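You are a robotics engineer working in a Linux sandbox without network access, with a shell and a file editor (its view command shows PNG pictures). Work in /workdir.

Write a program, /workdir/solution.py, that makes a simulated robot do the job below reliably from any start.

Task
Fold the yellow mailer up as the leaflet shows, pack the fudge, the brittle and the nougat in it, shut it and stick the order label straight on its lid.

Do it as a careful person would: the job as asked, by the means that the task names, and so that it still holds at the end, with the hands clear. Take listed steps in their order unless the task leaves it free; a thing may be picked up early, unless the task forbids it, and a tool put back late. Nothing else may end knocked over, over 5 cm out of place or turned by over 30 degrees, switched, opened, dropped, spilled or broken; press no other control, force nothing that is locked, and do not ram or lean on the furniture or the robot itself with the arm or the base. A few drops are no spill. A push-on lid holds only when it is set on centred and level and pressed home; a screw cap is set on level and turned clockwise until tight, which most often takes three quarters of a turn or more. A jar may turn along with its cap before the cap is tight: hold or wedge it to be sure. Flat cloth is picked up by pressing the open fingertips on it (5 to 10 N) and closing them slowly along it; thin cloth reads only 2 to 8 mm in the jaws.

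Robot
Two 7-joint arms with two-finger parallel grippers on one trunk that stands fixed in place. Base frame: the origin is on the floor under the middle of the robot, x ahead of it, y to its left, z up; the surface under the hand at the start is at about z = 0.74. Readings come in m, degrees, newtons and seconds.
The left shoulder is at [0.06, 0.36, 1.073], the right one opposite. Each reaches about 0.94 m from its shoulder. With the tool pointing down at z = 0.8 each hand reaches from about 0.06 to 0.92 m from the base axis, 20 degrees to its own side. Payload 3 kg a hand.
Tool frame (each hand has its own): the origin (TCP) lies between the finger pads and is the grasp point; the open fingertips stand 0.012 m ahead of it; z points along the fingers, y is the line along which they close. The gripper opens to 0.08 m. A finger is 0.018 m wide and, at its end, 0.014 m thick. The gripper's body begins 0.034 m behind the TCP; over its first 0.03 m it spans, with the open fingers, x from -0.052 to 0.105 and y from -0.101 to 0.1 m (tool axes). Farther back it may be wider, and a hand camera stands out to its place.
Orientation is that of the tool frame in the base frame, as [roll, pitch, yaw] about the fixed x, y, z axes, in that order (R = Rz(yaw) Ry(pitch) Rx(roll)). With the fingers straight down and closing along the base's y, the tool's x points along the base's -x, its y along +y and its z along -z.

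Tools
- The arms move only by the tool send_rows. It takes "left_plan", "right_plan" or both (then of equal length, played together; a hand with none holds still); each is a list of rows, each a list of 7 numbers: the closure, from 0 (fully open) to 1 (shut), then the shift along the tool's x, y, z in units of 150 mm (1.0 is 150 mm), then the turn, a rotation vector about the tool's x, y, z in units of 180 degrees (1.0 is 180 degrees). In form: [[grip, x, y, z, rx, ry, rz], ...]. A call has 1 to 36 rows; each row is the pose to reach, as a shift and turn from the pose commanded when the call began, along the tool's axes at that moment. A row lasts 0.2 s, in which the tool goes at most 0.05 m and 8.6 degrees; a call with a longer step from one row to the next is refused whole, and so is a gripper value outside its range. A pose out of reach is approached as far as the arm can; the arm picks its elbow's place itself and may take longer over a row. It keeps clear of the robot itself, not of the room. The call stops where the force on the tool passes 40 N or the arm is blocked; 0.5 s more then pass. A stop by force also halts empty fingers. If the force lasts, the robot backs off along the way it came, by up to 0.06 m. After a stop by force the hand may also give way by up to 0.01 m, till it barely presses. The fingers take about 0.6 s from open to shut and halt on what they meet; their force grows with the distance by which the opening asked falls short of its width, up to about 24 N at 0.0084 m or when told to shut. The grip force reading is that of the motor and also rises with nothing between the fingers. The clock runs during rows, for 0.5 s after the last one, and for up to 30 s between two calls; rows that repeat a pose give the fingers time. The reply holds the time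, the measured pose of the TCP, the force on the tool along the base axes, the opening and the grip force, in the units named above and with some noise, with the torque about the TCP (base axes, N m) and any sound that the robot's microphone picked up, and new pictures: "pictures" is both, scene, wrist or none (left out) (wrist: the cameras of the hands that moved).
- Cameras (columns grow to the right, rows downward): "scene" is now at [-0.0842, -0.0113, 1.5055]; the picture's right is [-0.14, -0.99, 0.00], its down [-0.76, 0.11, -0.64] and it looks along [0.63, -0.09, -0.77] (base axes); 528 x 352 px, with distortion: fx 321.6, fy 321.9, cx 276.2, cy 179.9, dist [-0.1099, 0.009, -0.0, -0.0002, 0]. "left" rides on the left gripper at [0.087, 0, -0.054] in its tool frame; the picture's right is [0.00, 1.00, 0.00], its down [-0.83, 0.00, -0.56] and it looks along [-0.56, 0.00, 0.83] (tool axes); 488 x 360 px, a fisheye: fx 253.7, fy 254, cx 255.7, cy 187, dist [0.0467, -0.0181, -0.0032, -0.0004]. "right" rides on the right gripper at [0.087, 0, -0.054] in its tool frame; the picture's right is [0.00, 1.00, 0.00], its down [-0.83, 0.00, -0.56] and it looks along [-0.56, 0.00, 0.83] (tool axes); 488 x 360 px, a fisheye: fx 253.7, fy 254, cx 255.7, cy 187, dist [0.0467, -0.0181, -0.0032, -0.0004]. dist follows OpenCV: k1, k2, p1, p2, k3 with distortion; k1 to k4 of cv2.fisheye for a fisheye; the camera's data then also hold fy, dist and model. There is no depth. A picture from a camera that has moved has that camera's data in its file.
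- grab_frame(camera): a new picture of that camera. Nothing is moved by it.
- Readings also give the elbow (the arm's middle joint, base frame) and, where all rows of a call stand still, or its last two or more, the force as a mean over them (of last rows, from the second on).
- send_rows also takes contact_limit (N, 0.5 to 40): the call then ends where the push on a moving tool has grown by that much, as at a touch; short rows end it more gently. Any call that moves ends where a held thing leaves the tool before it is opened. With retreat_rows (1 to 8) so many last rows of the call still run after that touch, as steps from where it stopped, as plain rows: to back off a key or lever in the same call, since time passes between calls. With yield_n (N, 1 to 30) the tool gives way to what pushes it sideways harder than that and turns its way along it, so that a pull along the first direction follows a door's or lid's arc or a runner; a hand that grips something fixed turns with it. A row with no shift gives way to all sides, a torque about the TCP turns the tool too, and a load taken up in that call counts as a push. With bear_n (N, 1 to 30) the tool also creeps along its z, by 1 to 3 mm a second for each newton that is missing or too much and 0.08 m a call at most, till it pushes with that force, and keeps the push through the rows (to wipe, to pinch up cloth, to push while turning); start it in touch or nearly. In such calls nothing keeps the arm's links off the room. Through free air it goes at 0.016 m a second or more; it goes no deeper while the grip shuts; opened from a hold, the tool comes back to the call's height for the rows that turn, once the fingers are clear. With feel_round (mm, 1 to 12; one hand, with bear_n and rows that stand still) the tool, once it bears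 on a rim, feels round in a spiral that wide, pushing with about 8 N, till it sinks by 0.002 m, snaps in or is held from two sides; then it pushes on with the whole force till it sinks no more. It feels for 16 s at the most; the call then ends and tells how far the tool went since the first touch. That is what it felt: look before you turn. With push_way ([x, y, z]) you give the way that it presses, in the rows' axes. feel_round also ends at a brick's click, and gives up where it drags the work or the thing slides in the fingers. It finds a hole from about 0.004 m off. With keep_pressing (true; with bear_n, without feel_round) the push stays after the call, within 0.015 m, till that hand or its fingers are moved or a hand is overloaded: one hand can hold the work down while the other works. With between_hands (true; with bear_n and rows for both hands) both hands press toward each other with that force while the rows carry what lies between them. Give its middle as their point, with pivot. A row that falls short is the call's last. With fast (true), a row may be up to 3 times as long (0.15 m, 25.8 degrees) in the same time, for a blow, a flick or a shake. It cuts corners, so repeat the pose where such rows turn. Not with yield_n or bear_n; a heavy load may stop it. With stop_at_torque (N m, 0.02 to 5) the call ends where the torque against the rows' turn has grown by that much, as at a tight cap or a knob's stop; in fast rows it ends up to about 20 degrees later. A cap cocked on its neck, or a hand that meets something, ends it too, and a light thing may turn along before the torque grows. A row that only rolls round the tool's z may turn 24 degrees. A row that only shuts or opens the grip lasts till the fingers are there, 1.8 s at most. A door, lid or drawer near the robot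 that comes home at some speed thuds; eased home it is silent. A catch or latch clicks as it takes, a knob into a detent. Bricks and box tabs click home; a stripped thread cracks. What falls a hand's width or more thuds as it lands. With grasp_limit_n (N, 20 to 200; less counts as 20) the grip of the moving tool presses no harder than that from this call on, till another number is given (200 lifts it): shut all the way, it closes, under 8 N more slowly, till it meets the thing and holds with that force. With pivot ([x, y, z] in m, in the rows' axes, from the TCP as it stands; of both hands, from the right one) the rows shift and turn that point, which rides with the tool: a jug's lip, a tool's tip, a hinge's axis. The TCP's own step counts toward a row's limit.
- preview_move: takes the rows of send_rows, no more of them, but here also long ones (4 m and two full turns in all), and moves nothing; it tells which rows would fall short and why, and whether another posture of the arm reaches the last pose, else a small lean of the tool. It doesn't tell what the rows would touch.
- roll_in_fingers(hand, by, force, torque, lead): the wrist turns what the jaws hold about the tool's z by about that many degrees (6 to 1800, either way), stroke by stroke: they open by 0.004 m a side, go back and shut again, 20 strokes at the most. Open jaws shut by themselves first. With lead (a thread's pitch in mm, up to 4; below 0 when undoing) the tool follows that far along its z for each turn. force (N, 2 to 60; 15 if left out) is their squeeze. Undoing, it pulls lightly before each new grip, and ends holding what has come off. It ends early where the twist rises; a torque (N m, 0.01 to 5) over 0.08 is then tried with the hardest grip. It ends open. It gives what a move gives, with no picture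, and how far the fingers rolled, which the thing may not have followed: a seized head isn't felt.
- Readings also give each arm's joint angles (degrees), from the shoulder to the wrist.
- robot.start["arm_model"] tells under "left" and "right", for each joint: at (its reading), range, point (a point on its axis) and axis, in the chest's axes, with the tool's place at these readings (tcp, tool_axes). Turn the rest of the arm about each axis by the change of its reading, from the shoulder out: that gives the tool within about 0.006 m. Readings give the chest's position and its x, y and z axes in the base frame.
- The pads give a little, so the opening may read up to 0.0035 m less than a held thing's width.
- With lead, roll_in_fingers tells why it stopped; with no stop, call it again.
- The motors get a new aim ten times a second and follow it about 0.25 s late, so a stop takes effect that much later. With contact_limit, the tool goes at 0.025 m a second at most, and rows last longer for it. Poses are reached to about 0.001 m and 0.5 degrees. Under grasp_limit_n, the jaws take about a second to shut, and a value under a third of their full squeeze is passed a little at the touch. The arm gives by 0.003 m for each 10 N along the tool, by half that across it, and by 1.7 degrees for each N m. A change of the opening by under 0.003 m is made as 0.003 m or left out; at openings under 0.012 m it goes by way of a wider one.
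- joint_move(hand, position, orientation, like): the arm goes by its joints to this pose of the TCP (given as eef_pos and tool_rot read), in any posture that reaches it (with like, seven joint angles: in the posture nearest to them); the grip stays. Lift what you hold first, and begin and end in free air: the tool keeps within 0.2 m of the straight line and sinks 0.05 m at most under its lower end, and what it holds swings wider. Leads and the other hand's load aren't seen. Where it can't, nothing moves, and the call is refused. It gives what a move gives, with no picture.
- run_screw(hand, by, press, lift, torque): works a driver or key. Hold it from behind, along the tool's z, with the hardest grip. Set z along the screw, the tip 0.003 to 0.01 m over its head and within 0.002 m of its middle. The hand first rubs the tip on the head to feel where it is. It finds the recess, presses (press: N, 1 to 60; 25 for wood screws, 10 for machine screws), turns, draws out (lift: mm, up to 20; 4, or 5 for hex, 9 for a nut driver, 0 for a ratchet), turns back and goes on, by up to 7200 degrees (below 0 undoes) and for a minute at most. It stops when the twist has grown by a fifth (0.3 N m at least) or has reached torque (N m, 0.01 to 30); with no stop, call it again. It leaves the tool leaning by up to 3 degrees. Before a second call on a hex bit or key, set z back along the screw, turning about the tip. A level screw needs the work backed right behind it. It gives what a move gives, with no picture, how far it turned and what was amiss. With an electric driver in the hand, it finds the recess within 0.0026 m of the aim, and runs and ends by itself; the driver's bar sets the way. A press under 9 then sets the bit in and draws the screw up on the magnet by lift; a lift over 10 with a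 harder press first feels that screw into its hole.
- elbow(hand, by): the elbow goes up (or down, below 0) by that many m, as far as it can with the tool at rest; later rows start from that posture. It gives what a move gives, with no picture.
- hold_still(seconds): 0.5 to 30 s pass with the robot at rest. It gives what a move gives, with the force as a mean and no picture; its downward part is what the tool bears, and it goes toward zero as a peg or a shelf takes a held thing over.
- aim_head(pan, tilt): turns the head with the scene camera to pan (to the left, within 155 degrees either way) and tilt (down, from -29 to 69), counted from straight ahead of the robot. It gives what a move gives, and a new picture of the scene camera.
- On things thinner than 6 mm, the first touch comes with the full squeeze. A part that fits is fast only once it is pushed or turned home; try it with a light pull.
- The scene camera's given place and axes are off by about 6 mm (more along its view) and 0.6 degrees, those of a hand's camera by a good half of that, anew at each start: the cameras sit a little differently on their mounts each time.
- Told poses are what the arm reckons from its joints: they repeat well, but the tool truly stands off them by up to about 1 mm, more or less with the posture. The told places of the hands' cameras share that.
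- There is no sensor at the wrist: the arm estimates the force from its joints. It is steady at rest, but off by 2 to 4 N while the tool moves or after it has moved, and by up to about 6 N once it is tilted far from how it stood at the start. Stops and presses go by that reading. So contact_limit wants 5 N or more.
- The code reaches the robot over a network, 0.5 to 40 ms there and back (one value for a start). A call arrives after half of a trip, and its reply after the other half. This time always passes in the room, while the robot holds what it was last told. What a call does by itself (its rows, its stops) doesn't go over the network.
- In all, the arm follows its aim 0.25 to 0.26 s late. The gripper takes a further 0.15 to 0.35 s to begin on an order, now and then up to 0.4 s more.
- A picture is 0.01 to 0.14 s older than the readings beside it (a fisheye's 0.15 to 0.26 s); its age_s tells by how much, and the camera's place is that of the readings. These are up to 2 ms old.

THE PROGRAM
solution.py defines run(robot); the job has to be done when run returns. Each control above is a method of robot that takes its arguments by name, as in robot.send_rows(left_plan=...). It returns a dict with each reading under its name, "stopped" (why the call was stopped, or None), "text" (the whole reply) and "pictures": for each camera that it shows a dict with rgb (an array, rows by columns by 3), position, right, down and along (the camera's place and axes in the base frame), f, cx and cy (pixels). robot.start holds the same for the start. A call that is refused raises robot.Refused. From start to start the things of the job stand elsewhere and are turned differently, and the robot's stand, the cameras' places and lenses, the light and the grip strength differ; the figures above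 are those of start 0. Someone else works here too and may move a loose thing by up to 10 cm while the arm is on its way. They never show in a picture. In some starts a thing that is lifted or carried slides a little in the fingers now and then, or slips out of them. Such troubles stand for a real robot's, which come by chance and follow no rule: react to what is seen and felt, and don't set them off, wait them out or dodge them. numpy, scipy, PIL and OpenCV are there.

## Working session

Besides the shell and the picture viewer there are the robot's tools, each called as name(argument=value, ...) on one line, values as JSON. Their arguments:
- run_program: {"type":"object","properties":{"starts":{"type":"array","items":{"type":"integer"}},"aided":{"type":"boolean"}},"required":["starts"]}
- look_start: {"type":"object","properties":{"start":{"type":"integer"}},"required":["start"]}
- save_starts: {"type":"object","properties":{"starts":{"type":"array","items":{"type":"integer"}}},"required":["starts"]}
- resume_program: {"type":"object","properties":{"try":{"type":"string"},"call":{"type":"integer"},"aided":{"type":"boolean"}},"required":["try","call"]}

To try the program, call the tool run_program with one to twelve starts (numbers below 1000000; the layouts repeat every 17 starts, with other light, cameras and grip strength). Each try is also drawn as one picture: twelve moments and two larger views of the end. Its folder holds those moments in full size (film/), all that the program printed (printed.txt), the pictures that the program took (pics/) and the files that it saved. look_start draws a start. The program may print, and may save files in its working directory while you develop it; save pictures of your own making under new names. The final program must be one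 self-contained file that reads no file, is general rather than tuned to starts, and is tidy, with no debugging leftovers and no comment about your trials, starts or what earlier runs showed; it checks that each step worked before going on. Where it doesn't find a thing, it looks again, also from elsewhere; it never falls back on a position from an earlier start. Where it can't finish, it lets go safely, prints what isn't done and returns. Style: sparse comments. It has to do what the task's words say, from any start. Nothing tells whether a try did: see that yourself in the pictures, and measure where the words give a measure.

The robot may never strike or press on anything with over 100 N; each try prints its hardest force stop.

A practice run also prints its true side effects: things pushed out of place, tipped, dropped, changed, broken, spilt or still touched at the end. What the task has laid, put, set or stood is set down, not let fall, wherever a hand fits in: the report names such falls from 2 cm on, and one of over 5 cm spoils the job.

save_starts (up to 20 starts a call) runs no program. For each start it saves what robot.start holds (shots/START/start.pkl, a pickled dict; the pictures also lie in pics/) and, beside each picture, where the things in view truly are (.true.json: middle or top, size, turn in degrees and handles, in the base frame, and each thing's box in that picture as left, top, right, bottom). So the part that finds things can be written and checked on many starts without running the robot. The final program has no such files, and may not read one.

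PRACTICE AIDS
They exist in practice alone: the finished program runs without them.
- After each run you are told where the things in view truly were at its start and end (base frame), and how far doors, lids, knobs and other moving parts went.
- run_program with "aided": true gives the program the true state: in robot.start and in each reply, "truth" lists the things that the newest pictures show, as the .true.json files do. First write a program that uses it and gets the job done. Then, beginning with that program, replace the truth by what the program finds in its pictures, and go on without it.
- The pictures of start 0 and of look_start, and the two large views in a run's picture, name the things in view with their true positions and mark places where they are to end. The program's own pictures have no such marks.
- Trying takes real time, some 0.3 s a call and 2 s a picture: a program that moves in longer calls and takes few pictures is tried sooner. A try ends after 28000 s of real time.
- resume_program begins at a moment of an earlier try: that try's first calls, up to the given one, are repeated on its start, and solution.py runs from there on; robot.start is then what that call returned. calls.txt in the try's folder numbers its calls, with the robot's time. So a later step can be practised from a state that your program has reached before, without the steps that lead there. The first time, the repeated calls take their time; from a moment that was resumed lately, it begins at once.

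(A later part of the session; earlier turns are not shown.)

```bash
cd /workdir; cat src/g_steps.py src/f_job.py
```

```text
LABEL_PLACE = 24, 0
STRIP = ('outer', 'top', 'inner')


def ears(wall, t):
    return {(wall + ' ear', side): t for side in (1, -1)}


def strip(side, *angles):
    return dict(zip([(name, side) for name in STRIP], angles))


def edge_angle(folds):
    """How steeply the flap's edge stands over the back wall's crease."""
    angles = np.cumsum([folds[name] for name in ('back', 'lid', 'flap')])
    return heading([(59.5, 114.3, 52.8) @ f(angles) for f in (cos, sin)])


def lid_lean(folds):
    return folds['back'] + folds['lid'] - 90


def wall_gestures(hand, side):
    def play(a, B):
        crack_front(a, B, OTHER[hand])
        raise_front(a, B, OTHER[hand])
        crack_back(a, B, hand)
        raise_back(a, B, hand)
        fold_back(a, B, hand, side)
    return Sweep(play, {'front': 0}, 90 + 90 * SIDE[hand], 16)


def side_gestures(side, folds):
    def play(a, B):
        pinch_front(a, B, HAND[-side], -side)
        for gesture in (back_ear, front_ear, lean_lid, first_side if side > 0 else second_side):
            gesture(a, B, side)
    return Sweep(play, folds, -90, 4)


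def lid_gestures(folds):
    def play(a, B):
        for side in (1, -1):
            pinch_side(a, B, -side)
            turn_wing(a, B, side)
            squeeze_wing(a, B, side)
        bend_flap(a, B, 1)
        shut_lid(a, B, 1)
        lay_label(a, B.sub(*LABEL_PLACE), 'right')
    return Sweep(play, folds, -90, 4)


class Job(Cell):
    def until(self, done, attempt, *guesses, tries=4):
        """Repeats the attempt until the mailer is seen to be as it should."""
        for n in range(tries):
            if done(self.box.folds):
                return
            try:
                attempt(self.box.folds, n)
            except Blocked as trouble:
                log('BLOCKED', trouble)
                self.withdraw()
            self.watch(*guesses)
        if not done(self.box.folds):
            raise Failed('the card does not stay folded')

    def place_for_walls(self):
        return self.bring({(hand, side): wall_gestures(hand, side) for hand in HANDS for side in (1, -1)})

    def fold_front_wall(self):
        def attempt(folds, n):
            hand = OTHER[self.place_for_walls()[0]]
            if folds['front'] < 10:
                self.perform(crack_front, hand)
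                raise_front(self.arms, self.box.frame, hand)
            else:
                self.perform(raise_front, hand, folds['front'])
        self.until(lambda folds: folds['front'] > 75, attempt,
                   [{'front': t, **ears('front', -26 * (t > 80))} for t in arc(0, 98, 7)])

    def fold_back_wall(self):
        tops = iter((153, 157, 160, 160, 160, 160))

        def attempt(folds, n):
            (hand, side), edge = self.place_for_walls(), edge_angle(folds)
            if edge > 18:
                self.perform(fold_back, hand, side, edge - 6, next(tops))
            elif edge > 4:
                self.perform(raise_back, hand, edge)
            else:
                self.perform(crack_back, hand)
                raise_back(self.arms, self.box.frame, hand)
        self.until(lambda folds: folds['back'] > 76, attempt,
                   [{'back': t, 'lid': 6 * (t > 10), **ears('back', -20 * (t > 78))} for t in arc(0, 98, 3.5)], tries=6)

    def place(self, goal):
        self.persist(lambda: (self.watch(), self.bring({None: goal})))

    def fold_side_walls(self):
        for side in (1, -1):
            self.place(side_gestures(side, self.box.folds))
            self.fold_side(side)
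        self.let_go()
        self.place(lid_gestures(self.box.folds))

    def fold_side(self, side):
        def hold():
            self.hold(pinch_front, HAND[-side], -side, hand=HAND[-side])

        def lean_back(limit):
            def attempt(folds, n):
                hold()
                self.perform(lean_lid, side, lid_lean(folds), 27 + 6 * n)
            self.until(lambda folds: lid_lean(folds) < limit, attempt, span('lid', -21, 14))

        def turn_in(name, gesture, *guesses):
            def attempt(folds, n):
                hold()
                self.perform(gesture, side)
            self.until(lambda folds: folds[name, side] > 50, attempt, span((name, side), -28, 91), *guesses)

        def wall(folds, n):
            hold()
            if side > 0:
                self.perform(first_side, side, folds['lid'])
                self.holder = None
            else:
                self.perform(second_side, side)
        if side < 0:
            lean_back(2)
        turn_in('back ear', back_ear, span('back', 70, 91))
        turn_in('front ear', front_ear)
        lean_back(3)
        latched = {**strip(side, 90, 90, 90), 'front': 90, 'back': 90, ('front ear', side): 90, ('back ear', side): 90}
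        self.until(lambda folds: folds['outer', side] > 80 and folds['inner', side] > 70, wall,
                   [{**self.box.folds, **folds} for folds in (latched, *[strip(side, t, k, k) for t in arc(0, 70, 10) for k in (0, 25, 50)])])

    def pack(self, name, u):
        for _ in range(5):
            try:
                self.travel({'right': self.station('right')})
                self.look()
                az, width = self.take(name)
                if width > 40:
                    self.set_aside(name, self.box.frame.o[None], az, width)
                    continue
                put_in(self.arms, self.box.frame, 'left', u)
                del self.sweets[name]
                packed(self, name)
                return
            except Blocked as trouble:
                log('BLOCKED', trouble)
                self.withdraw()
        raise Failed(f'the {name} keeps slipping away')

    def pack_sweets(self):
        for name, u in zip(SWEETS, (43, -43, 0)):
            self.pack(name, u)

    def shut(self):
        for side in (-1, 1):
            def wing(folds, n):
                self.hold(pinch_side, -side, hand=HAND[-side])
                if folds['wing', side] < 45:
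                    self.perform(turn_wing, side, lid_lean(folds), max(folds['wing', side], 0))
                self.perform(squeeze_wing, side)
            self.until(lambda folds: folds['wing', side] > 80, wing, span(('wing', side), 0, 105), span('lid', -21, 14))

        def flap(folds, n):
            self.hold(pinch_side, -1, hand='left')
            self.perform(bend_flap, 1, lid_lean(folds), folds['flap'])

        def lid(folds, n):
            if folds['lid'] > 68:
                self.perform(press_lid, 1, min(folds['lid'], 86) - 4)
            else:
                self.hold(pinch_side, -1, hand='left')
                self.perform(shut_lid, 1, lid_lean(folds))
                self.holder = None
        self.until(lambda folds: folds['flap'] > 45, flap, [{'lid': t, 'flap': k} for t in arc(-28, 7, 7) for k in arc(0, 84, 12)])
        self.until(lambda folds: folds['lid'] > 86, lid, [{'lid': t, 'flap': 88 if t > 70 else 60} for t in arc(-21, 91, 7)])

    def sight_label(self, frame, h):
        """The label's frame as the right hand's camera sees it from over this place, or None."""
        for _ in range(2):
            self.travel({'right': frame.pose((0, -20, h + 55), -90, gap=80)})
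            view, = self.views('right')
            found, share = fit_label(view, frame, h)
            labelled(self, view, found, share)
            if share > 0.75:
                return found
            frame = found

    def stick_label(self):
        for n in range(4):
            try:
                self.travel(ASIDE)
                self.look()
                scene, = self.views('scene')
                F = self.sight_label(find_label(scene, self.table.open) or self.label, FEEDER)
                if not F:
                    continue
                self.perform(lambda a, _: peel(a, F, 'right'))
                self.look()
                self.perform(lambda a, B: lay_label(a, B.sub(*LABEL_PLACE), 'right'))
                self.watch()
                F = self.sight_label(self.box.frame.sub(*LABEL_PLACE), 60)
                if F:
                    self.perform(lambda a, _: smooth_label(a, F, 'right'))
                    return
            except Blocked as trouble:
                log('BLOCKED', trouble)
                self.withdraw()
        raise Failed('the label was not seen on the lid')


def run(robot):
    job = Job(Spy(robot))
    steps = [('find the things', job.survey), ('fold the front wall', job.fold_front_wall),
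             ('fold the back wall', job.fold_back_wall), ('fold the side walls', job.fold_side_walls),
             ('pack the sweets', job.pack_sweets), ('shut the mailer', job.shut), ('stick the label on', job.stick_label)]
    steps = staged(job, steps)
    try:
        while steps:
            steps[0][1]()
            steps.pop(0)
    except (Failed, Blocked, robot.Refused) as trouble:
        print(f'Not done ({trouble}):', ', '.join(name for name, _ in steps)); log(traceback.format_exc())
    with suppress(Blocked, robot.Refused):
        job.withdraw()
        job.travel(ASIDE)


HIGH = TABLE + 265
ASIDE = {hand: Pose((400, -480 * SIDE[hand], 1030), 180, gap=80) for hand in HANDS}


def span(name, low, high):
    return [{name: t} for t in arc(low, high, 7)]


def distances(places, points):
    return KDTree(points[:, :2]).query(places[:, :2])[0]


def apart(A, B):
    return np.linalg.norm(A.o - B.o) + 2.5 * abs(wrap(A.yaw - B.yaw))


class Cell:
    """The arms and cameras, and what they have found out about the table."""

    def __init__(self, robot):
        self.robot, self.arms = robot, Arms(robot)
        self.mounts = {camera: np.zeros(7) for camera in ('scene', *HANDS)}
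        self.box = self.table = self.label = self.holder = None
        self.sweets = {}

    def views(self, *cameras):
        self.arms.wait(0.5)
        return [View(self.robot.grab_frame(camera=camera)['pictures'][camera], self.mounts[camera]) for camera in cameras]

    def station(self, hand):
        x, y, _ = self.box.frame.o if self.box else (500, 0, 0)
        return Pose((np.clip(x, 430, 590), y - 230 * SIDE[hand], HIGH), -90 * SIDE[hand], gap=80)

    def travel(self, targets, direct=False):
        """Takes hands up and apart, turns them where they have room, and brings them down on their targets."""
        a, ways = self.arms, {}

        def above(hand, pose, other):
            spread = max(0, 260 - SIDE[hand] * (other.p[1] - pose.p[1])) / len(targets)
            return [pose.but((0, 0, np.clip(HIGH - pose.p[2], 0, 40))),
                    Pose((pose.p[0], pose.p[1] - SIDE[hand] * spread, max(pose.p[2], HIGH)), pose.az, gap=pose.gap)]
        for hand, target in targets.items():
            now, other = a.aim[hand], OTHER[hand]
            if np.linalg.norm(now.p - target.p) < 40 and np.trace(now.R.T @ target.R) > 2.9:
                ways[hand] = [now] * 5 + [target]
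                continue
            near, over = above(hand, target, targets.get(other, a.aim[other]))
            turn_at = over if direct or abs(wrap(target.az - now.az)) < 30 else over.but(p=self.station(hand).p)
            ways[hand] = [*above(hand, now, a.aim[other]), turn_at, over, near, target]
        for i, options in ((0, {}), (2, dict(step=90, swing=20, fast=True)), (4, {})):
            moving = {hand: way[i:i + 2] for hand, way in ways.items()
                      if any(np.linalg.norm(q.p - a.aim[hand].p) + abs(wrap(q.az - a.aim[hand].az)) > 0.1 for q in way[i:i + 2])}
            if moving:
                a.play(moving, **options)

    def withdraw(self):
        """Lets go of whatever the fingers hold, draws both hands back and gives the arms their plain posture."""
        a, self.holder = self.arms, None
        for hand in HANDS:
            for _ in range(3):
                with suppress(Blocked):
                    pose = a.aim[hand]
                    if pose.p[2] < HIGH - 10:
                        pose = pose.but((0, 0, 3), gap=np.clip(a.gap(hand) + 10, 22, 80))
                        a.go(hand, *[pose] * 4, pose.but(-50 * pose.R[:, 2]), pose.but((0, 0, 60) - 70 * pose.R[:, 2]), step=12)
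                    break
        for hand in HANDS:
            with suppress(Blocked):
                self.travel({hand: self.station(hand).but((0, 0, 50), az=a.aim[hand].az)})
            a.unwind(hand, self.station(hand).but((0, 0, 50)))

    def let_go(self):
        if self.holder:
            hand, self.holder = self.holder, None
            release(self.arms, self.box.frame, hand)

    def persist(self, action, *arguments, tries=3):
        """Plays the action anew, from free hands, when it is cut short."""
        for _ in range(tries - 1):
            try:
                return action(*arguments)
            except Blocked as trouble:
                log('BLOCKED', trouble)
                self.withdraw()
        return action(*arguments)

    def watch(self, *guesses):
        def action():
            self.travel({hand: self.station(hand) for hand in HANDS if hand != self.holder})
            self.look(*guesses)
        self.persist(action)

    def look(self, *guesses, cameras=('scene', *HANDS)):
        """Finds the mailer anew. Each guess lists the states that some of its creases may be in."""
        views = self.views(*cameras)
        box, share = track(views, self.box, guesses)
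        box, share = seen(self, views, guesses, box, share)
        if share < 0.5:
            raise Blocked('the mailer is not in sight')
        self.box = box

    def perform(self, gesture, *arguments):
        """Brings the hands to where a gesture begins, makes sure that the mailer is still there, and plays it."""
        for _ in range(4):
            B, rehearsal = self.box.frame, Rehearsal({self.holder: self.arms.aim[self.holder]} if self.holder else {})
            gesture(rehearsal, B, *arguments)
            firsts = {hand: next(step[hand] for step in rehearsal.steps if hand in step) for hand in rehearsal.aim if hand != self.holder}
            self.travel({**{hand: self.station(hand) for hand in HANDS if hand != self.holder and self.arms.aim[hand].p[2] < HIGH - 5}, **firsts})
            if not self.holder:
                self.look(cameras=('scene', *firsts))
            if apart(B, self.box.frame) > 40:
                raise Blocked('the mailer has been moved')
            if apart(B, self.box.frame) < 10:
                rep(self.arms, '== ' + gesture.__name__ + str(arguments))
                return gesture(self.arms, self.box.frame, *arguments)
        raise Blocked('the mailer does not lie still')

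    def survey(self):
        """Finds the flat mailer, calibrates the cameras on it and maps the table."""
        for pan in (None, 0, 20, -20):
            self.travel(ASIDE, direct=True)
            if pan is not None:
                self.robot.aim_head(pan=pan, tilt=52)
            scene, = views = self.views('scene')
            self.box = find_blank(scene)
            if not self.box:
                continue
            x, y, _ = self.box.frame.world((0, 48, 0))
            for dx, dy, z, az, lean in ((-100, 150, 980, 170, 0), (0, 140, 1010, 0, -25), (0, 150, 960, 90, 0)):
                self.arms.play({hand: [Pose((np.clip(x, 480, 560) + dx, y - dy * SIDE[hand], z), -az * SIDE[hand], (lean, 0))]
                                for hand in HANDS}, step=90, swing=20, fast=True)
                views += self.views(*HANDS)
            self.box, share = calibrate(views, self.box)
            self.table = Table(scene, self.box)
            self.label = find_label(scene, self.table.open)
            surveyed(self, views, share)
            if share > 0.85 and self.label:
                self.table.add_feeder(self.label)
                self.note_sweets([scene])
                return
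        raise Failed('the mailer and the label feeder were not both found')

    def outside(self, points):
        u, v, _ = np.moveaxis(self.box.frame.local(points), -1, 0)
        return self.table.open(points) & ((abs(u) > 100) | (abs(v) > 62))

    def note_sweets(self, views, names=SWEETS):
        for name in names:
            for view in views:
                found = find_sweet(view, name, self.outside)
                if found:
                    self.sweets[name] = found
                    break

    def locate(self, name):
        """Finds a sweet with the head camera, else with the left hand's from round the mailer."""
        for x, y in ((None, None), (400, 480), (480, 330), (680, 330), (480, 0), (650, 0)):
            if x:
                self.travel({'left': Pose((x, y, HIGH + 25), 180, gap=80), 'right': ASIDE['right']})
            self.sweets.pop(name, None)
            self.note_sweets(self.views('scene', 'left'), [name])
            if name in self.sweets:
                return
        raise Failed(f'the {name} is not to be found')

    def grips(self, name):
        """The ways to take a sweet, best first: cost, the hand's bearing and the width between the jaws."""
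        F, ways = self.sweets[name], []
        card = np.vstack([face[0] for face in self.box.faces()])
        card = card[card[:, 2] > TABLE + 8]
        others = [G for other, G in self.sweets.items() if other != name]
        for turned in (0, 90, 180, 270):
            az, width = F.yaw + turned, SWEETS[name][2] if turned % 180 else 40
            pose = sweet_grip(F, az, 7, min(width + 26, 80))
            cost = Sweep(lambda a, _: a.go('left', pose.but(-F.o * (1, 1, 0)))).cost(self.table, F.o[None], 0, wanted=12, rim=0)[0]
            points = hand_points(pose)
            if len(card):
                cost += excess(-np.linalg.norm(points[:, None] - card, axis=2).min(), -30, 6)
            for G in others:
                cost += excess(-np.max(abs(G.local(points[-4:])[:, :2]) - (37, 20), 1).min(), -4, 2)
            ways.append((cost + 6 * (width > 40) + abs(wrist_turn('left', F.o, az)) / 300, az, width))
        return sorted(ways)

    def take(self, name):
        """Looks at the sweet from right above it and picks it up. Returns the hand's bearing and the width held."""
        a = self.arms
        self.locate(name)
        for _ in range(5):
            F, (_, az, width) = self.sweets[name], self.grips(name)[0]
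            hover = sweet_grip(F, az, 100, 80)
            if np.linalg.norm(a.aim['left'].p - hover.p) < 60 and abs(wrap(a.aim['left'].az - az)) < 45:
                a.go('left', hover)
            else:
                self.travel({'left': hover})
            view, = self.views('left')
            found = find_sweet(view, name, self.outside, ROOM.sub(*F.o[:2]), 130)
            sighted(self, name, view, found)
            if not found:
                self.locate(name)
                continue
            self.sweets[name] = found
            if np.linalg.norm(found.o - F.o) < 12 and abs(wrap(found.yaw - F.yaw, 180)) < 20:
                az += wrap(found.yaw - az, 90)
                pick(a, found, 'left', az, width)
                return az, width
        raise Blocked(f'the {name} does not lie still')

    def set_aside(self, name, taken, az, width):
        """Sets the held sweet down where it is clear of the points taken and easy to pick up again."""
        here, places = self.sweets[name], spots(ROOM, np.arange(300, 760, 15), np.arange(100, 760, 15)).reshape(-1, 3)
        others = np.array([G.o for other, G in self.sweets.items() if other != name] + [(0, 0, 0)])
        reach = np.linalg.norm((places - SHOULDER['left'])[:, :2], axis=1)
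        cost = (excess(-distances(places, taken), -130, 20) + excess(-distances(places, others), -110, 8) +
                excess(-self.table.room('edge', places), -55, 6) + excess(-self.table.room('leaflet', places), -140, 12) +
                excess(reach, 650, 20) + excess(-reach, -290, 20) + excess(-places[:, 1], -430, 120) +
                np.linalg.norm(places - here.o, axis=1) / 300)
        there = Frame(places[cost.argmin()], here.yaw)
        set_down(self.arms, there, 'left', az, width)
        self.sweets[name] = there

    def clear(self, taken):
        """Moves the sweets that lie near any of these points."""
        self.note_sweets(self.views('scene'), list(self.sweets))
        for name in sorted(self.sweets, key=lambda name: -self.sweets[name].o[1]):
            outline = self.sweets[name].world([(u, v, 0) for u in (-37, 0, 37) for v in (-20, 20)])
            if distances(outline, taken).min() < 28:
                self.let_go()
                self.set_aside(name, taken, *self.take(name))

    def move_mailer(self, key, frames):
        self.let_go()
        if key:
            hand, side = key
            self.travel({OTHER[hand]: ASIDE[OTHER[hand]]})
            self.perform(pinch_front, hand, side, 0)
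            self.arms.go(hand, *[clamp(F, side) for F in frames[1:]], step=20, swing=6); rep(self.arms, 'dragged')
            self.box = self.box.but(frames[-1])
            release(self.arms, self.box.frame, hand)
            return self.watch()
        while frames:
            last = max([0] + [i for i, F in enumerate(frames) if apart(F, frames[0]) < 125 and abs(wrap(F.yaw - frames[0].yaw)) < 31])
            self.perform(shove, frames[last])
            self.box, frames = self.box.but(frames[last]), frames[last + 1:]
            self.watch()

    def bring(self, goals):
        """Moves the mailer to where one of the goals has room, clears the sweets from there and returns the goal's key."""
        def costs(frame):
            return {key: goal.cost_at(self.table, frame) for key, goal in goals.items()}
        enough = 1.5
        for _ in range(3):
            if min(costs(self.box.frame).values()) < enough:
                break
            holds = {None: Sweep(lambda a, B: None, self.box.folds)} if self.box.folds['front'] < 60 else {
                (hand, side): Sweep(lambda a, B: a.go(hand, clamp(B, side)), self.box.folds) for hand in HANDS for side in (1, -1)}
            hold, frames = plan_drag(self.table, self.box, goals.values(), holds)
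            ends = costs(frames[-1])
            enough = min(ends.values()) + 2
            planned(self, hold, frames, ends, min(costs(self.box.frame).values()))
            if min(costs(self.box.frame).values()) > enough:
                self.clear(np.vstack([holds[hold].low_points(F) for F in frames] + [goals[min(ends, key=ends.get)].low_points(frames[-1])]))
                self.move_mailer(hold, frames)
        key = min(goals, key=costs(self.box.frame).get)
        self.clear(goals[key].low_points(self.box.frame))
        return key

    def hold(self, gesture, *arguments, hand):
        if self.holder != hand:
            self.let_go()
            self.perform(gesture, *arguments)
            self.holder = hand
```

```bash
cd /workdir; cat src/a_motion.py src/c_fold.py
```

```text
"""Folds the mailer, packs the three sweets, shuts it and labels it. Lengths in mm, angles in degrees."""
import re
from contextlib import suppress

import cv2
import numpy as np
from scipy import ndimage
from scipy.spatial import KDTree
from scipy.spatial.transform import Rotation

HANDS = ('left', 'right')
OTHER = {'left': 'right', 'right': 'left'}
HAND = {-1: 'left', 1: 'right'}
SIDE = {'left': -1, 'right': 1}
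SHOULDER = {'left': np.array([60, 360, 1073]), 'right': np.array([60, -360, 1073])}
TABLE = 740
TIP = 12.2
FLIP = np.diag([1., -1., -1.])


class Failed(Exception):
    """The job can't go on."""


class Blocked(Exception):
    """A move was cut short."""


def sin(a):
    return np.sin(np.radians(a))


def cos(a):
    return np.cos(np.radians(a))


def wrap(a, span=360):
    return (a + span / 2) % span - span / 2


def heading(v):
    return np.degrees(np.arctan2(v[1], v[0]))


def turn(vector):
    return cv2.Rodrigues(np.radians(np.asarray(vector, float)))[0]


def spin(a):
    return turn((0, 0, a))


def tilt(lean):
    return turn((-lean[1], lean[0], 0))


def arc(a0, a1, by=8):
    return np.linspace(a0, a1, int(np.ceil(abs(a1 - a0) / by)) + 1)


class Pose:
    """A TCP place, the hand camera's bearing, the way the hand leans, and the jaws' opening."""

    def __init__(self, p, az, lean=(0, 0), gap=None):
        self.p, self.az, self.lean, self.gap = np.array(p, float), az, np.array(lean, float), gap

    @staticmethod
    def of(p, R, gap):
        up = -R[:, 2]
        lean = up[:2] / max(np.hypot(*up[:2]), 1e-9) * np.degrees(np.arccos(min(1, up[2])))
        return Pose(p, heading(tilt(lean).T @ R[:, 0]), lean, gap)

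    @property
    def R(self):
        return tilt(self.lean) @ spin(self.az) @ FLIP

    def but(self, shift=(0, 0, 0), **changes):
        return Pose(**{**vars(self), 'p': self.p + shift, **changes})


class Frame:
    """Level axes u, v, h with their origin on the table; with side = -1 the u axis is mirrored."""

    def __init__(self, origin, yaw, side=1):
        self.o, self.yaw, self.side = np.array(origin, float), wrap(yaw), side
        self.R = spin(yaw) * (side, 1, 1)

    def world(self, p):
        return self.o + np.asarray(p, float) @ self.R.T

    def local(self, p):
        return (np.asarray(p, float) - self.o) @ self.R

    def sub(self, u, v, yaw=0):
        return Frame(self.world((u, v, 0)), self.yaw + self.side * yaw, self.side)

    def half(self, side):
        return Frame(self.o, self.yaw, side)

    def pose(self, p, az, lean=(0, 0), gap=None, at=(0, 0)):
        """The pose that puts the point `at` of the fingertips' end plane on p."""
        tcp = np.array(p, float) - tilt(lean) @ (at[0], at[1], -TIP)
        return Pose(self.world(tcp), self.yaw + (az if self.side > 0 else 180 - az), self.R[:2, :2] @ lean, gap)


ROOM = Frame((0, 0, TABLE), 0)


def wrist_turn(hand, p, az):
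    """How far the last joint stands from the middle of its range."""
    out = p - SHOULDER[hand]
    return wrap(az - np.degrees(np.arctan2(out[..., 1], out[..., 0])) + 135 * SIDE[hand])


class Rehearsal:
    """Stands in for the arms and only notes the poses."""

    def __init__(self, aim=()):
        self.aim, self.steps, self.clicks = dict(aim), [], 0

    def play(self, ways, **options):
        for i in range(max(map(len, ways.values()))):
            self.aim.update({hand: way[min(i, len(way) - 1)] for hand, way in ways.items()})
            self.steps.append(dict(self.aim))

    def go(self, hand, *way, **options):
        return self.play({hand: way}, **options)

    def wait(self, seconds):
        pass

    def holds(self, hand, low, high):
        pass


class Arms(Rehearsal):
    def __init__(self, robot):
        super().__init__()
        self.robot, self.reply = robot, robot.start
        self.aim = {hand: self.measured(hand) for hand in HANDS}

    def gap(self, hand):
        return 1000 * self.reply[hand + '_finger_gap']

    def measured(self, hand):
        R = Rotation.from_euler('xyz', self.reply[hand + '_tool_rot'], degrees=True).as_matrix()
        return Pose.of(1000 * np.array(self.reply[hand + '_eef_pos']), R, self.gap(hand))

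    def rows(self, hand, poses):
        p, R = self.aim[hand].p, self.aim[hand].R
        return [[float(np.clip(1 - q.gap / 80, 0, 1)), *map(float, (q.p - p) @ R / 150),
                 *map(float, Rotation.from_matrix(R.T @ q.R).as_rotvec() / np.pi)] for q in poses]

    def interpolate(self, ways, step, swing):
        last = {hand: self.aim[hand] for hand in ways}
        paths = {hand: [] for hand in ways}
        for i in range(max(map(len, ways.values()))):
            legs, n = {}, 1
            for hand, way in ways.items():
                a, b = last[hand], way[min(i, len(way) - 1)]
                b = b.but(gap=a.gap if b.gap is None else b.gap)
                swung = wrist_turn(hand, b.p, b.az) - wrist_turn(hand, a.p, a.az)
                b.az = a.az + swung + wrap(b.az - a.az - swung)
                angle = abs(b.az - a.az) + np.linalg.norm(b.lean - a.lean)
                n = max(n, int(np.ceil(max(np.linalg.norm(b.p - a.p) / step, angle / swing) - 1e-6)))
                legs[hand], last[hand] = (a, b), b
            for hand, (a, b) in legs.items():
                paths[hand] += [Pose(a.p + t * (b.p - a.p), a.az + t * (b.az - a.az), a.lean + t * (b.lean - a.lean),
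                                     a.gap + t * (b.gap - a.gap)) for t in np.arange(1, n + 1) / n]
        return paths

    def play(self, ways, step=45, swing=8.3, patience=0, **options):
        """Moves each hand through its poses, in step with the other, and goes on after so many stops by force."""
        while len(next(iter(ways.values()))):
            paths = self.interpolate(ways, step, swing)
            turned = np.max([[abs(q.az - path[0].az) for q in path] for path in paths.values()], 0)
            size = int(np.argmax(np.r_[turned[:36] > 130, True]))
            self.reply = self.robot.send_rows(**{hand + '_plan': self.rows(hand, path[:size]) for hand, path in paths.items()}, **options)
            stopped, text = self.reply['stopped'] or '', self.reply['text']
            self.clicks += sum(line.count('click') for line in text.splitlines() if 'heard' in line)
            if re.search(r'row \d+', stopped):
                size = min(size, int(re.search(r'row (\d+)', stopped)[1]))
            self.aim.update({hand: path[size - 1] for hand, path in paths.items()})
            off = max(np.linalg.norm(self.measured(hand).p - self.aim[hand].p) for hand in paths)
            if stopped or 'as far as the arm can' in text and off > 3:
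                for hand in HANDS if stopped else paths:
                    self.aim[hand] = self.measured(hand).but(gap=self.aim[hand].gap)
                rep(self, 'STOP ' + stopped + ' off %.0f' % off)
                if stopped and 'left the tool' not in stopped:
                    patience, size = patience - 1, size - 1
                if patience < 0 or off > (25 if stopped else 15):
                    raise Blocked(stopped or 'out of reach')
            ways = {hand: path[size:] for hand, path in paths.items()}

    def unwind(self, hand, pose):
        """Goes to the pose by the joints, with the elbow up and the wrist untwisted."""
        out = pose.p - SHOULDER[hand]
        with suppress(self.robot.Refused):
            self.reply = self.robot.joint_move(hand=hand, position=(pose.p / 1000).tolist(), like=[float(heading(out)), 0, 0, 120, 0, 60, 0],
                                               orientation=Rotation.from_matrix(pose.R).as_euler('xyz', degrees=True).tolist())
            self.aim[hand] = self.measured(hand).but(gap=self.aim[hand].gap); rep(self, '== unwound')

    def wait(self, seconds):
        self.reply = self.robot.hold_still(seconds=seconds)

    def holds(self, hand, low, high):
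        if self.gap(hand) > high:
            self.wait(1)
        if not low <= self.gap(hand) <= high:
            raise Blocked('missed the grip')


def shove(a, B, goal):
    """Slides the flat mailer to the goal under both hands' fingertips, which slip by about a third of their way."""
    start, end = (F.world((0, 48, 0)) for F in (B, goal))

    def at(t, h):
        middle, turned = start + (1.5 * t - 0.25) * (end - start), 1.5 * (t - 0.5) * wrap(goal.yaw - B.yaw)
        return {hand: Frame(middle, turned - 90 * SIDE[hand]).pose((112, 0, CARD + h), 0, (10, 0), 0, at=(8.75, 0)) for hand in HANDS}
    for stations, step in (([(0, 70), (0, 5)], 45), ([(0, -5)], 1.6), ([(t, -5) for t in np.linspace(0, 1, 6)], 10), ([(1, 70)], 45)):
        a.play({hand: [at(*station)[hand] for station in stations] for hand in HANDS}, step=step, patience=2); rep(a, 'shove')


def corner(H, v, h, yaw=20):
    """An upright hand, camera outward and turned by yaw, whose leading fingertip corner is at (0, v, h)."""
    return H.pose((0, v, h), yaw - 90, (0, 0), 0, at=(0, 8.75 * cos(yaw) + 13.3 * abs(sin(yaw))))


def behind(H, length, t, lean=15, bite=12, push=1):
    """The hand whose fingertips reach `bite` past the edge of a panel that stands at the angle t on the crease H."""
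    v, h = -(length - push) * cos(t) - 1.4 * sin(t), length * sin(t) + 1.4 - 1.4 * cos(t)
    pitch = min(np.interp(t, (85, 130), (lean, 24)), 15 + 0.45 * max(h - bite * (sin(t) if t > 90 else 1), 0))
    along = max(t, 90 - pitch)
    bite = min(bite, (h - 1.5 - 17.5 * sin(pitch)) / sin(along))
    return H.pose((0, v + bite * cos(along), h - bite * sin(along)), -90, (0, -pitch), 40, at=(0, 8.75))


def crack(a, hand, H, length, holder, top, by, preload):
    """Lifts a flat panel by friction on its edge, far enough for the crease to take a set."""
    other, H2 = OTHER[hand], H.sub(0, 2)
    a.play({hand: [corner(H, -length - 7, h) for h in (80, 7)], other: [holder(H2).but((0, 0, h)) for h in (80, 7)]})
    a.go(hand, corner(H, -length - 7, -0.4), corner(H, -length + 2, -0.4), step=2.2, patience=2)
    a.go(other, holder(H2).but((0, 0, -7)), step=1.6, patience=3); rep(a, 'hold')

    def on(t, r):
        return corner(H2, -r * cos(t), r * sin(t) - 0.4)
    a.go(hand, on(0, length - preload), step=2, patience=1); rep(a, 'pre')
    with suppress(Blocked):
        a.go(hand, *[on(t, length - np.interp(t, (0, 20), (preload, 3))) for t in arc(0, top, by)[1:]]); rep(a, 'top')
    a.wait(1)
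    a.go(hand, on(top * 0.9, length - 2), on(top * 0.8, length + 2), *[on(t, length + 14) for t in arc(top * 0.7, top * 0.4)], step=15)


def front_holder(H):
    return H.pose((0, 96, CARD), 90, (0, 18), 70, at=(0, 8.75))


def back_holder(H):
    return H.pose((0, 76, CARD), 90, (0, -4), 70, at=(0, -8.75))


def crack_front(a, B, hand):
    crack(a, hand, B.sub(-25, -58.9), 58.4, front_holder, 45, 2.5, 3)


def crack_back(a, B, hand):
    crack(a, hand, B.sub(0, 58.9, 180), 226.6, back_holder, 36, 1.3, 2)


def reach_under(a, hand, holder, way, depth=7):
    """Holds the floor down, unless the other hand does so already, and brings the hand to the lifted edge."""
    other = OTHER[hand]
    if other not in a.aim or np.linalg.norm(a.aim[other].p - holder.p) > 25:
        a.play({hand: [way[0].but((0, 0, 80))], other: [holder.but((0, 0, h)) for h in (80, 7)]})
    a.go(other, holder.but((0, 0, -depth)), step=1.6, patience=3); rep(a, 'hold')
    a.go(hand, way[0].but((0, 0, 5)), step=15)
    a.go(hand, way[0], step=2.5, patience=1)
    a.go(hand, *way[1:], step=6, patience=1)


def raise_front(a, B, hand, start=16):
    H, length = B.sub(-25, -58.9), 58.4
    start = np.clip(start, 16, 100)
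    reach_under(a, hand, front_holder(H), [behind(H, length + 13, start), behind(H, length, start)]); rep(a, 'in')
    a.go(hand, *[behind(H, length, t) for t in arc(start, 135, 5)[1:]]); rep(a, 'f135')
    a.go(hand, *[behind(H, length, t, bite=14).but((0, 0, -np.interp(t, (134, 153), (0, 7)))) for t in arc(136, 154, 2)], step=2)
    a.wait(8); rep(a, 'held')
    a.go(hand, *[behind(H, length + 3, t) for t in arc(145, 75)], behind(H, length + 50, 65))
    a.go(OTHER[hand], front_holder(H).but((0, 0, 110)))


def under_lid(B, t, push=2):
    return behind(B.sub(0, 58.9, 180), 226.6, t, lean=35, bite=22, push=push)


def raise_back(a, B, hand, start=4):
    """Raises back wall and lid by the flap's edge as far as the holding hand allows."""
    start, holder = np.clip(start, 4, 60), back_holder(B.sub(0, 58.9, 180))
    reach_under(a, hand, holder, [under_lid(B, start, -10), under_lid(B, start)]); rep(a, 'in')
    a.play({hand: [under_lid(B, t) for t in np.r_[arc(4, 30, 2), arc(33, 60, 3), arc(64, 84, 4)] if t > start],
            OTHER[hand]: [a.aim[OTHER[hand]]]}, patience=2); rep(a, 'b84')
    a.wait(2)
    a.go(hand, *[under_lid(B, t, -2) for t in arc(76, 26, 6)], under_lid(B, 22, -40)); rep(a, 'rest')
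    a.go(OTHER[hand], holder.but((0, 0, 90)))


def fold_back(a, B, hand, side, start=26, top=153):
    """With the other hand on a side strip, folds the back wall well past upright."""
    H, start = B.sub(0, 58.9, 180), np.clip(start, 10, 100)
    holder = H.pose((side * 190, 59, CARD), 90 - 90 * side, (side * 15, 0), 70, at=(side * 8.75, 0))

    def low(t):
        return behind(H, 59.5, t, lean=24, bite=15).but((0, 0, -np.interp(t, (134, 153), (0, 7))))
    reach_under(a, hand, holder, [under_lid(B, start - 8, -30).but(H.R @ (0, -30, 0)), under_lid(B, start)], 5); rep(a, 'in')
    a.go(hand, *[under_lid(B, t) for t in arc(start, 125, 5)[1:]]); rep(a, 'b125')
    a.go(hand, behind(H, 226.6, 125, lean=24, bite=22, push=2), low(125), step=15); rep(a, 'slid')
    a.go(hand, *map(low, arc(125, 146, 2)), step=2.5); rep(a, 'over')
    for t in arc(150, top, 4):
        a.wait(3)
        a.go(hand, low(t), step=1.5); rep(a, 'more')
    a.wait(8); rep(a, 'held')
    away = low(115).but(H.R @ (0, -80, 10))
    a.go(hand, *map(low, arc(top, 118, 5)), away, step=8)
    a.play({hand: [away.but(H.R @ (0, -20, 130))], OTHER[hand]: [holder.but((0, 0, 100))]})


def clamp(B, side, h=32, gap=0, back=0):
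    """The pinch on the front wall, near its end."""
    return B.half(side).pose((74, -58.9 - back, h), 0, (8, 0), gap)


def pinch_front(a, B, hand, side, press=3):
    a.go(hand, clamp(B, side, 80, 40, 55), clamp(B, side, 70, 40, 4), clamp(B, side, 32, 40, 4))
    a.go(hand, clamp(B, side, 32, 14), *[clamp(B, side)] * 3)
    a.holds(hand, 1.2, 5)
    if press:
        a.go(hand, clamp(B, side, 32 - press), step=2)


def release(a, B, hand):
    eased = a.aim[hand].but((0, 0, 3))
    above = eased.but((*eased.lean * 0.7, 40), gap=36)
    a.go(hand, eased, *[eased.but(gap=36)] * 3, above, above.but(B.R @ (0, -45, 20)))


BACK_EAR = np.array([(-55, 44, 30, 15, 32, -3, 78), (-25, 46, 30, 15, 32, -3, 78), (0, 48, 32, 13, 30, 0, 78),
                     (30, 48, 30, -5, 28, 0, 72), (60, 46, 35, -45, 24, -13, 56), (100, 36, 38, -75, 14, -15, 40),
                     (135, 36, 38, -84, 8, -12, 28)]).T


def ear_pose(S, k, t, r, h, az, lean, gap):
    """One fingertip behind an ear (k = 1 front, -1 back) that stands at the angle t, at r from its crease."""
    along, push = np.array([cos(t), k * sin(t)]), np.array([-sin(t), k * cos(t)])
    x, y = np.array([cos(az), sin(az)]), np.array([-sin(az), cos(az)])
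    p = np.array([94.9, -k * 58.9]) + r * along - (8.75 * abs(push @ x) + 6.65 * abs(push @ y) + 1.4) * push
    return S.pose((*(p - 8 * sin(np.array(lean))), h), az, lean, gap, at=y * (gap / 2 + 6.65))


def back_ear(a, B, side):
    S, hand = B.half(side), HAND[side]

    def at(t):
        r, h, az, out, fore, gap = (np.interp(t, BACK_EAR[0], column) for column in BACK_EAR[1:])
        return ear_pose(S, -1, t, r, h, az, (out, fore), gap)
    a.go(hand, at(-55).but(S.R @ (50, 0, 70)), at(-55).but(S.R @ (30, 0, 10)), *map(at, arc(-55, 135))); rep(a, 'be135')
    a.wait(3)
    a.go(hand, *map(at, arc(125, 70, 12)), at(70).but(S.R @ (10, -10, 50)))


def front_ear(a, B, side):
    def at(t):
        return ear_pose(B.half(side), 1, t, 30, 37, 0, (0, 0), 76)
    a.go(HAND[side], at(-50).but((0, 0, 50)), *map(at, arc(-50, 145, 10))); rep(a, 'fe145')
    a.wait(3)
    a.go(HAND[side], *map(at, arc(130, 60, 12)), at(60).but((0, 0, 60)))


def strip_pose(S, t, push=2):
    """Shut fingers that carry the edge of the straight side strip at the angle t."""
    lean, az, bite = np.interp(t, (10, 30, 60, 95), (20, 25, 20, 5)), np.interp(t, (35, 75), (0, -90)), np.interp(t, (10, 35), (14, 17))
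    edge = (98.3, 1.4) + (123.7 - push) * np.array([cos(t), sin(t)]) + 1.4 * np.array([sin(t), -cos(t)])
    along = max(t, 90 - lean)
    u, h = edge - bite * np.array([cos(along), sin(along)])
    return S.pose((u, np.interp(t, (45, 92), (-5, -22)), h), az, (lean, 0), 0, at=(-8.75 * abs(cos(az)) - 13.3 * abs(sin(az)), 0))


def astride(S, u, h, gap, roll=0):
    return S.pose((u, -22, h), -90, (roll, -8), gap)


def raise_side(a, B, side):
    """The holding hand tips the blank so that the other gets under the side strip, stands it up and turns it over."""
    S, hand, other = B.half(side), HAND[side], HAND[-side]
    held = a.aim[other]
    tipped = held.but(S.R @ (-7.2, 0, 7.9), lean=S.R[:2, :2] @ (-17, 0))

    def over(k, gap=56):
        u, h = (98.3, 1.4) + sum(r * np.array([cos(t), sin(t)]) for r, t in ((59.1, 91), (6.7, 91 + k / 2), (46, 91 + k), (1.4, 1 + k)))
        return S.pose((u, -22, h), -90, (0, 0), gap, at=(-13.3 - 28, 0))
    outside = strip_pose(S, 10, -20)
    a.go(hand, outside.but((0, 0, 80)))
    a.go(other, tipped, step=3, swing=3); rep(a, 'rolled')
    a.go(hand, outside.but((0, 0, 8)))
    a.go(hand, outside, step=2.5)
    a.go(hand, strip_pose(S, 10), step=6); rep(a, 'under')
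    a.go(other, held.but((0, 0, 4)), step=3, swing=2)
    a.go(other, held, step=1.5); rep(a, 'lowered')
    a.go(hand, *[strip_pose(S, t) for t in np.r_[arc(13, 45, 3), arc(50, 92, 5)]]); rep(a, 's92')
    a.go(hand, *[over(35, gap) for gap in (0, 14, 28, 42, 56, 56, 56)]); rep(a, 'open')
    a.go(hand, *map(over, arc(35, 80, 6)[1:]), astride(S, 86, 53, 56), step=8); rep(a, 'flat')
    a.go(hand, *[astride(S, 81, 52, 44)] * 2, step=5); rep(a, 'astride')


def latch(a, B, side):
    """Takes the inner wall down, squeezes it to the outer one and presses until its tabs click into the slots."""
    S, hand, clicks = B.half(side), HAND[side], a.clicks
    a.go(hand, astride(S, 82, 22, 42, -7), step=6); rep(a, 'down')
    a.go(hand, *[astride(S, 100.5 - gap / 2, 22, gap, -7) for gap in (35, 28, 21, 14, 14)]); rep(a, 'near')
    for _ in range(3):
        a.go(hand, *[astride(S, 95, 22, 0, -3)] * 6); rep(a, 'shut')
        a.go(hand, astride(S, 95, 11, 0, -3), step=1.6, patience=1); rep(a, 'pressed')
        a.go(hand, *[astride(S, 95, 12, 20)] * 5, patience=1); rep(a, 'opened')
        a.go(hand, astride(S, 95, 8, 20), step=1.6, patience=1); rep(a, 'home')
        a.go(hand, astride(S, 95, 22, 20), step=5)
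        if a.clicks >= clicks + 2:
            break
    a.go(hand, astride(S, 93, 90, 30))


def first_side(a, B, side, lid=0):
    """While the first wall latches, the holding hand props the back wall upright by the far wing."""
    other = HAND[-side]

    def prop(v, out=0):
        return B.half(-side).pose((122 + out, v, 130), 0, (30, 0), 0, at=(0, -13.3))
    raise_side(a, B, side)
    release(a, B, other)
    a.go(other, prop(-60, 70), prop(115, 70), prop(115))
    a.go(other, *[prop(46 - 70 * sin(lid))] * 2, step=8); rep(a, 'poked')
    latch(a, B, side)
    a.go(other, prop(80), prop(80, 70), prop(-40, 70))


def second_side(a, B, side):
    raise_side(a, B, side)
    latch(a, B, side)
```

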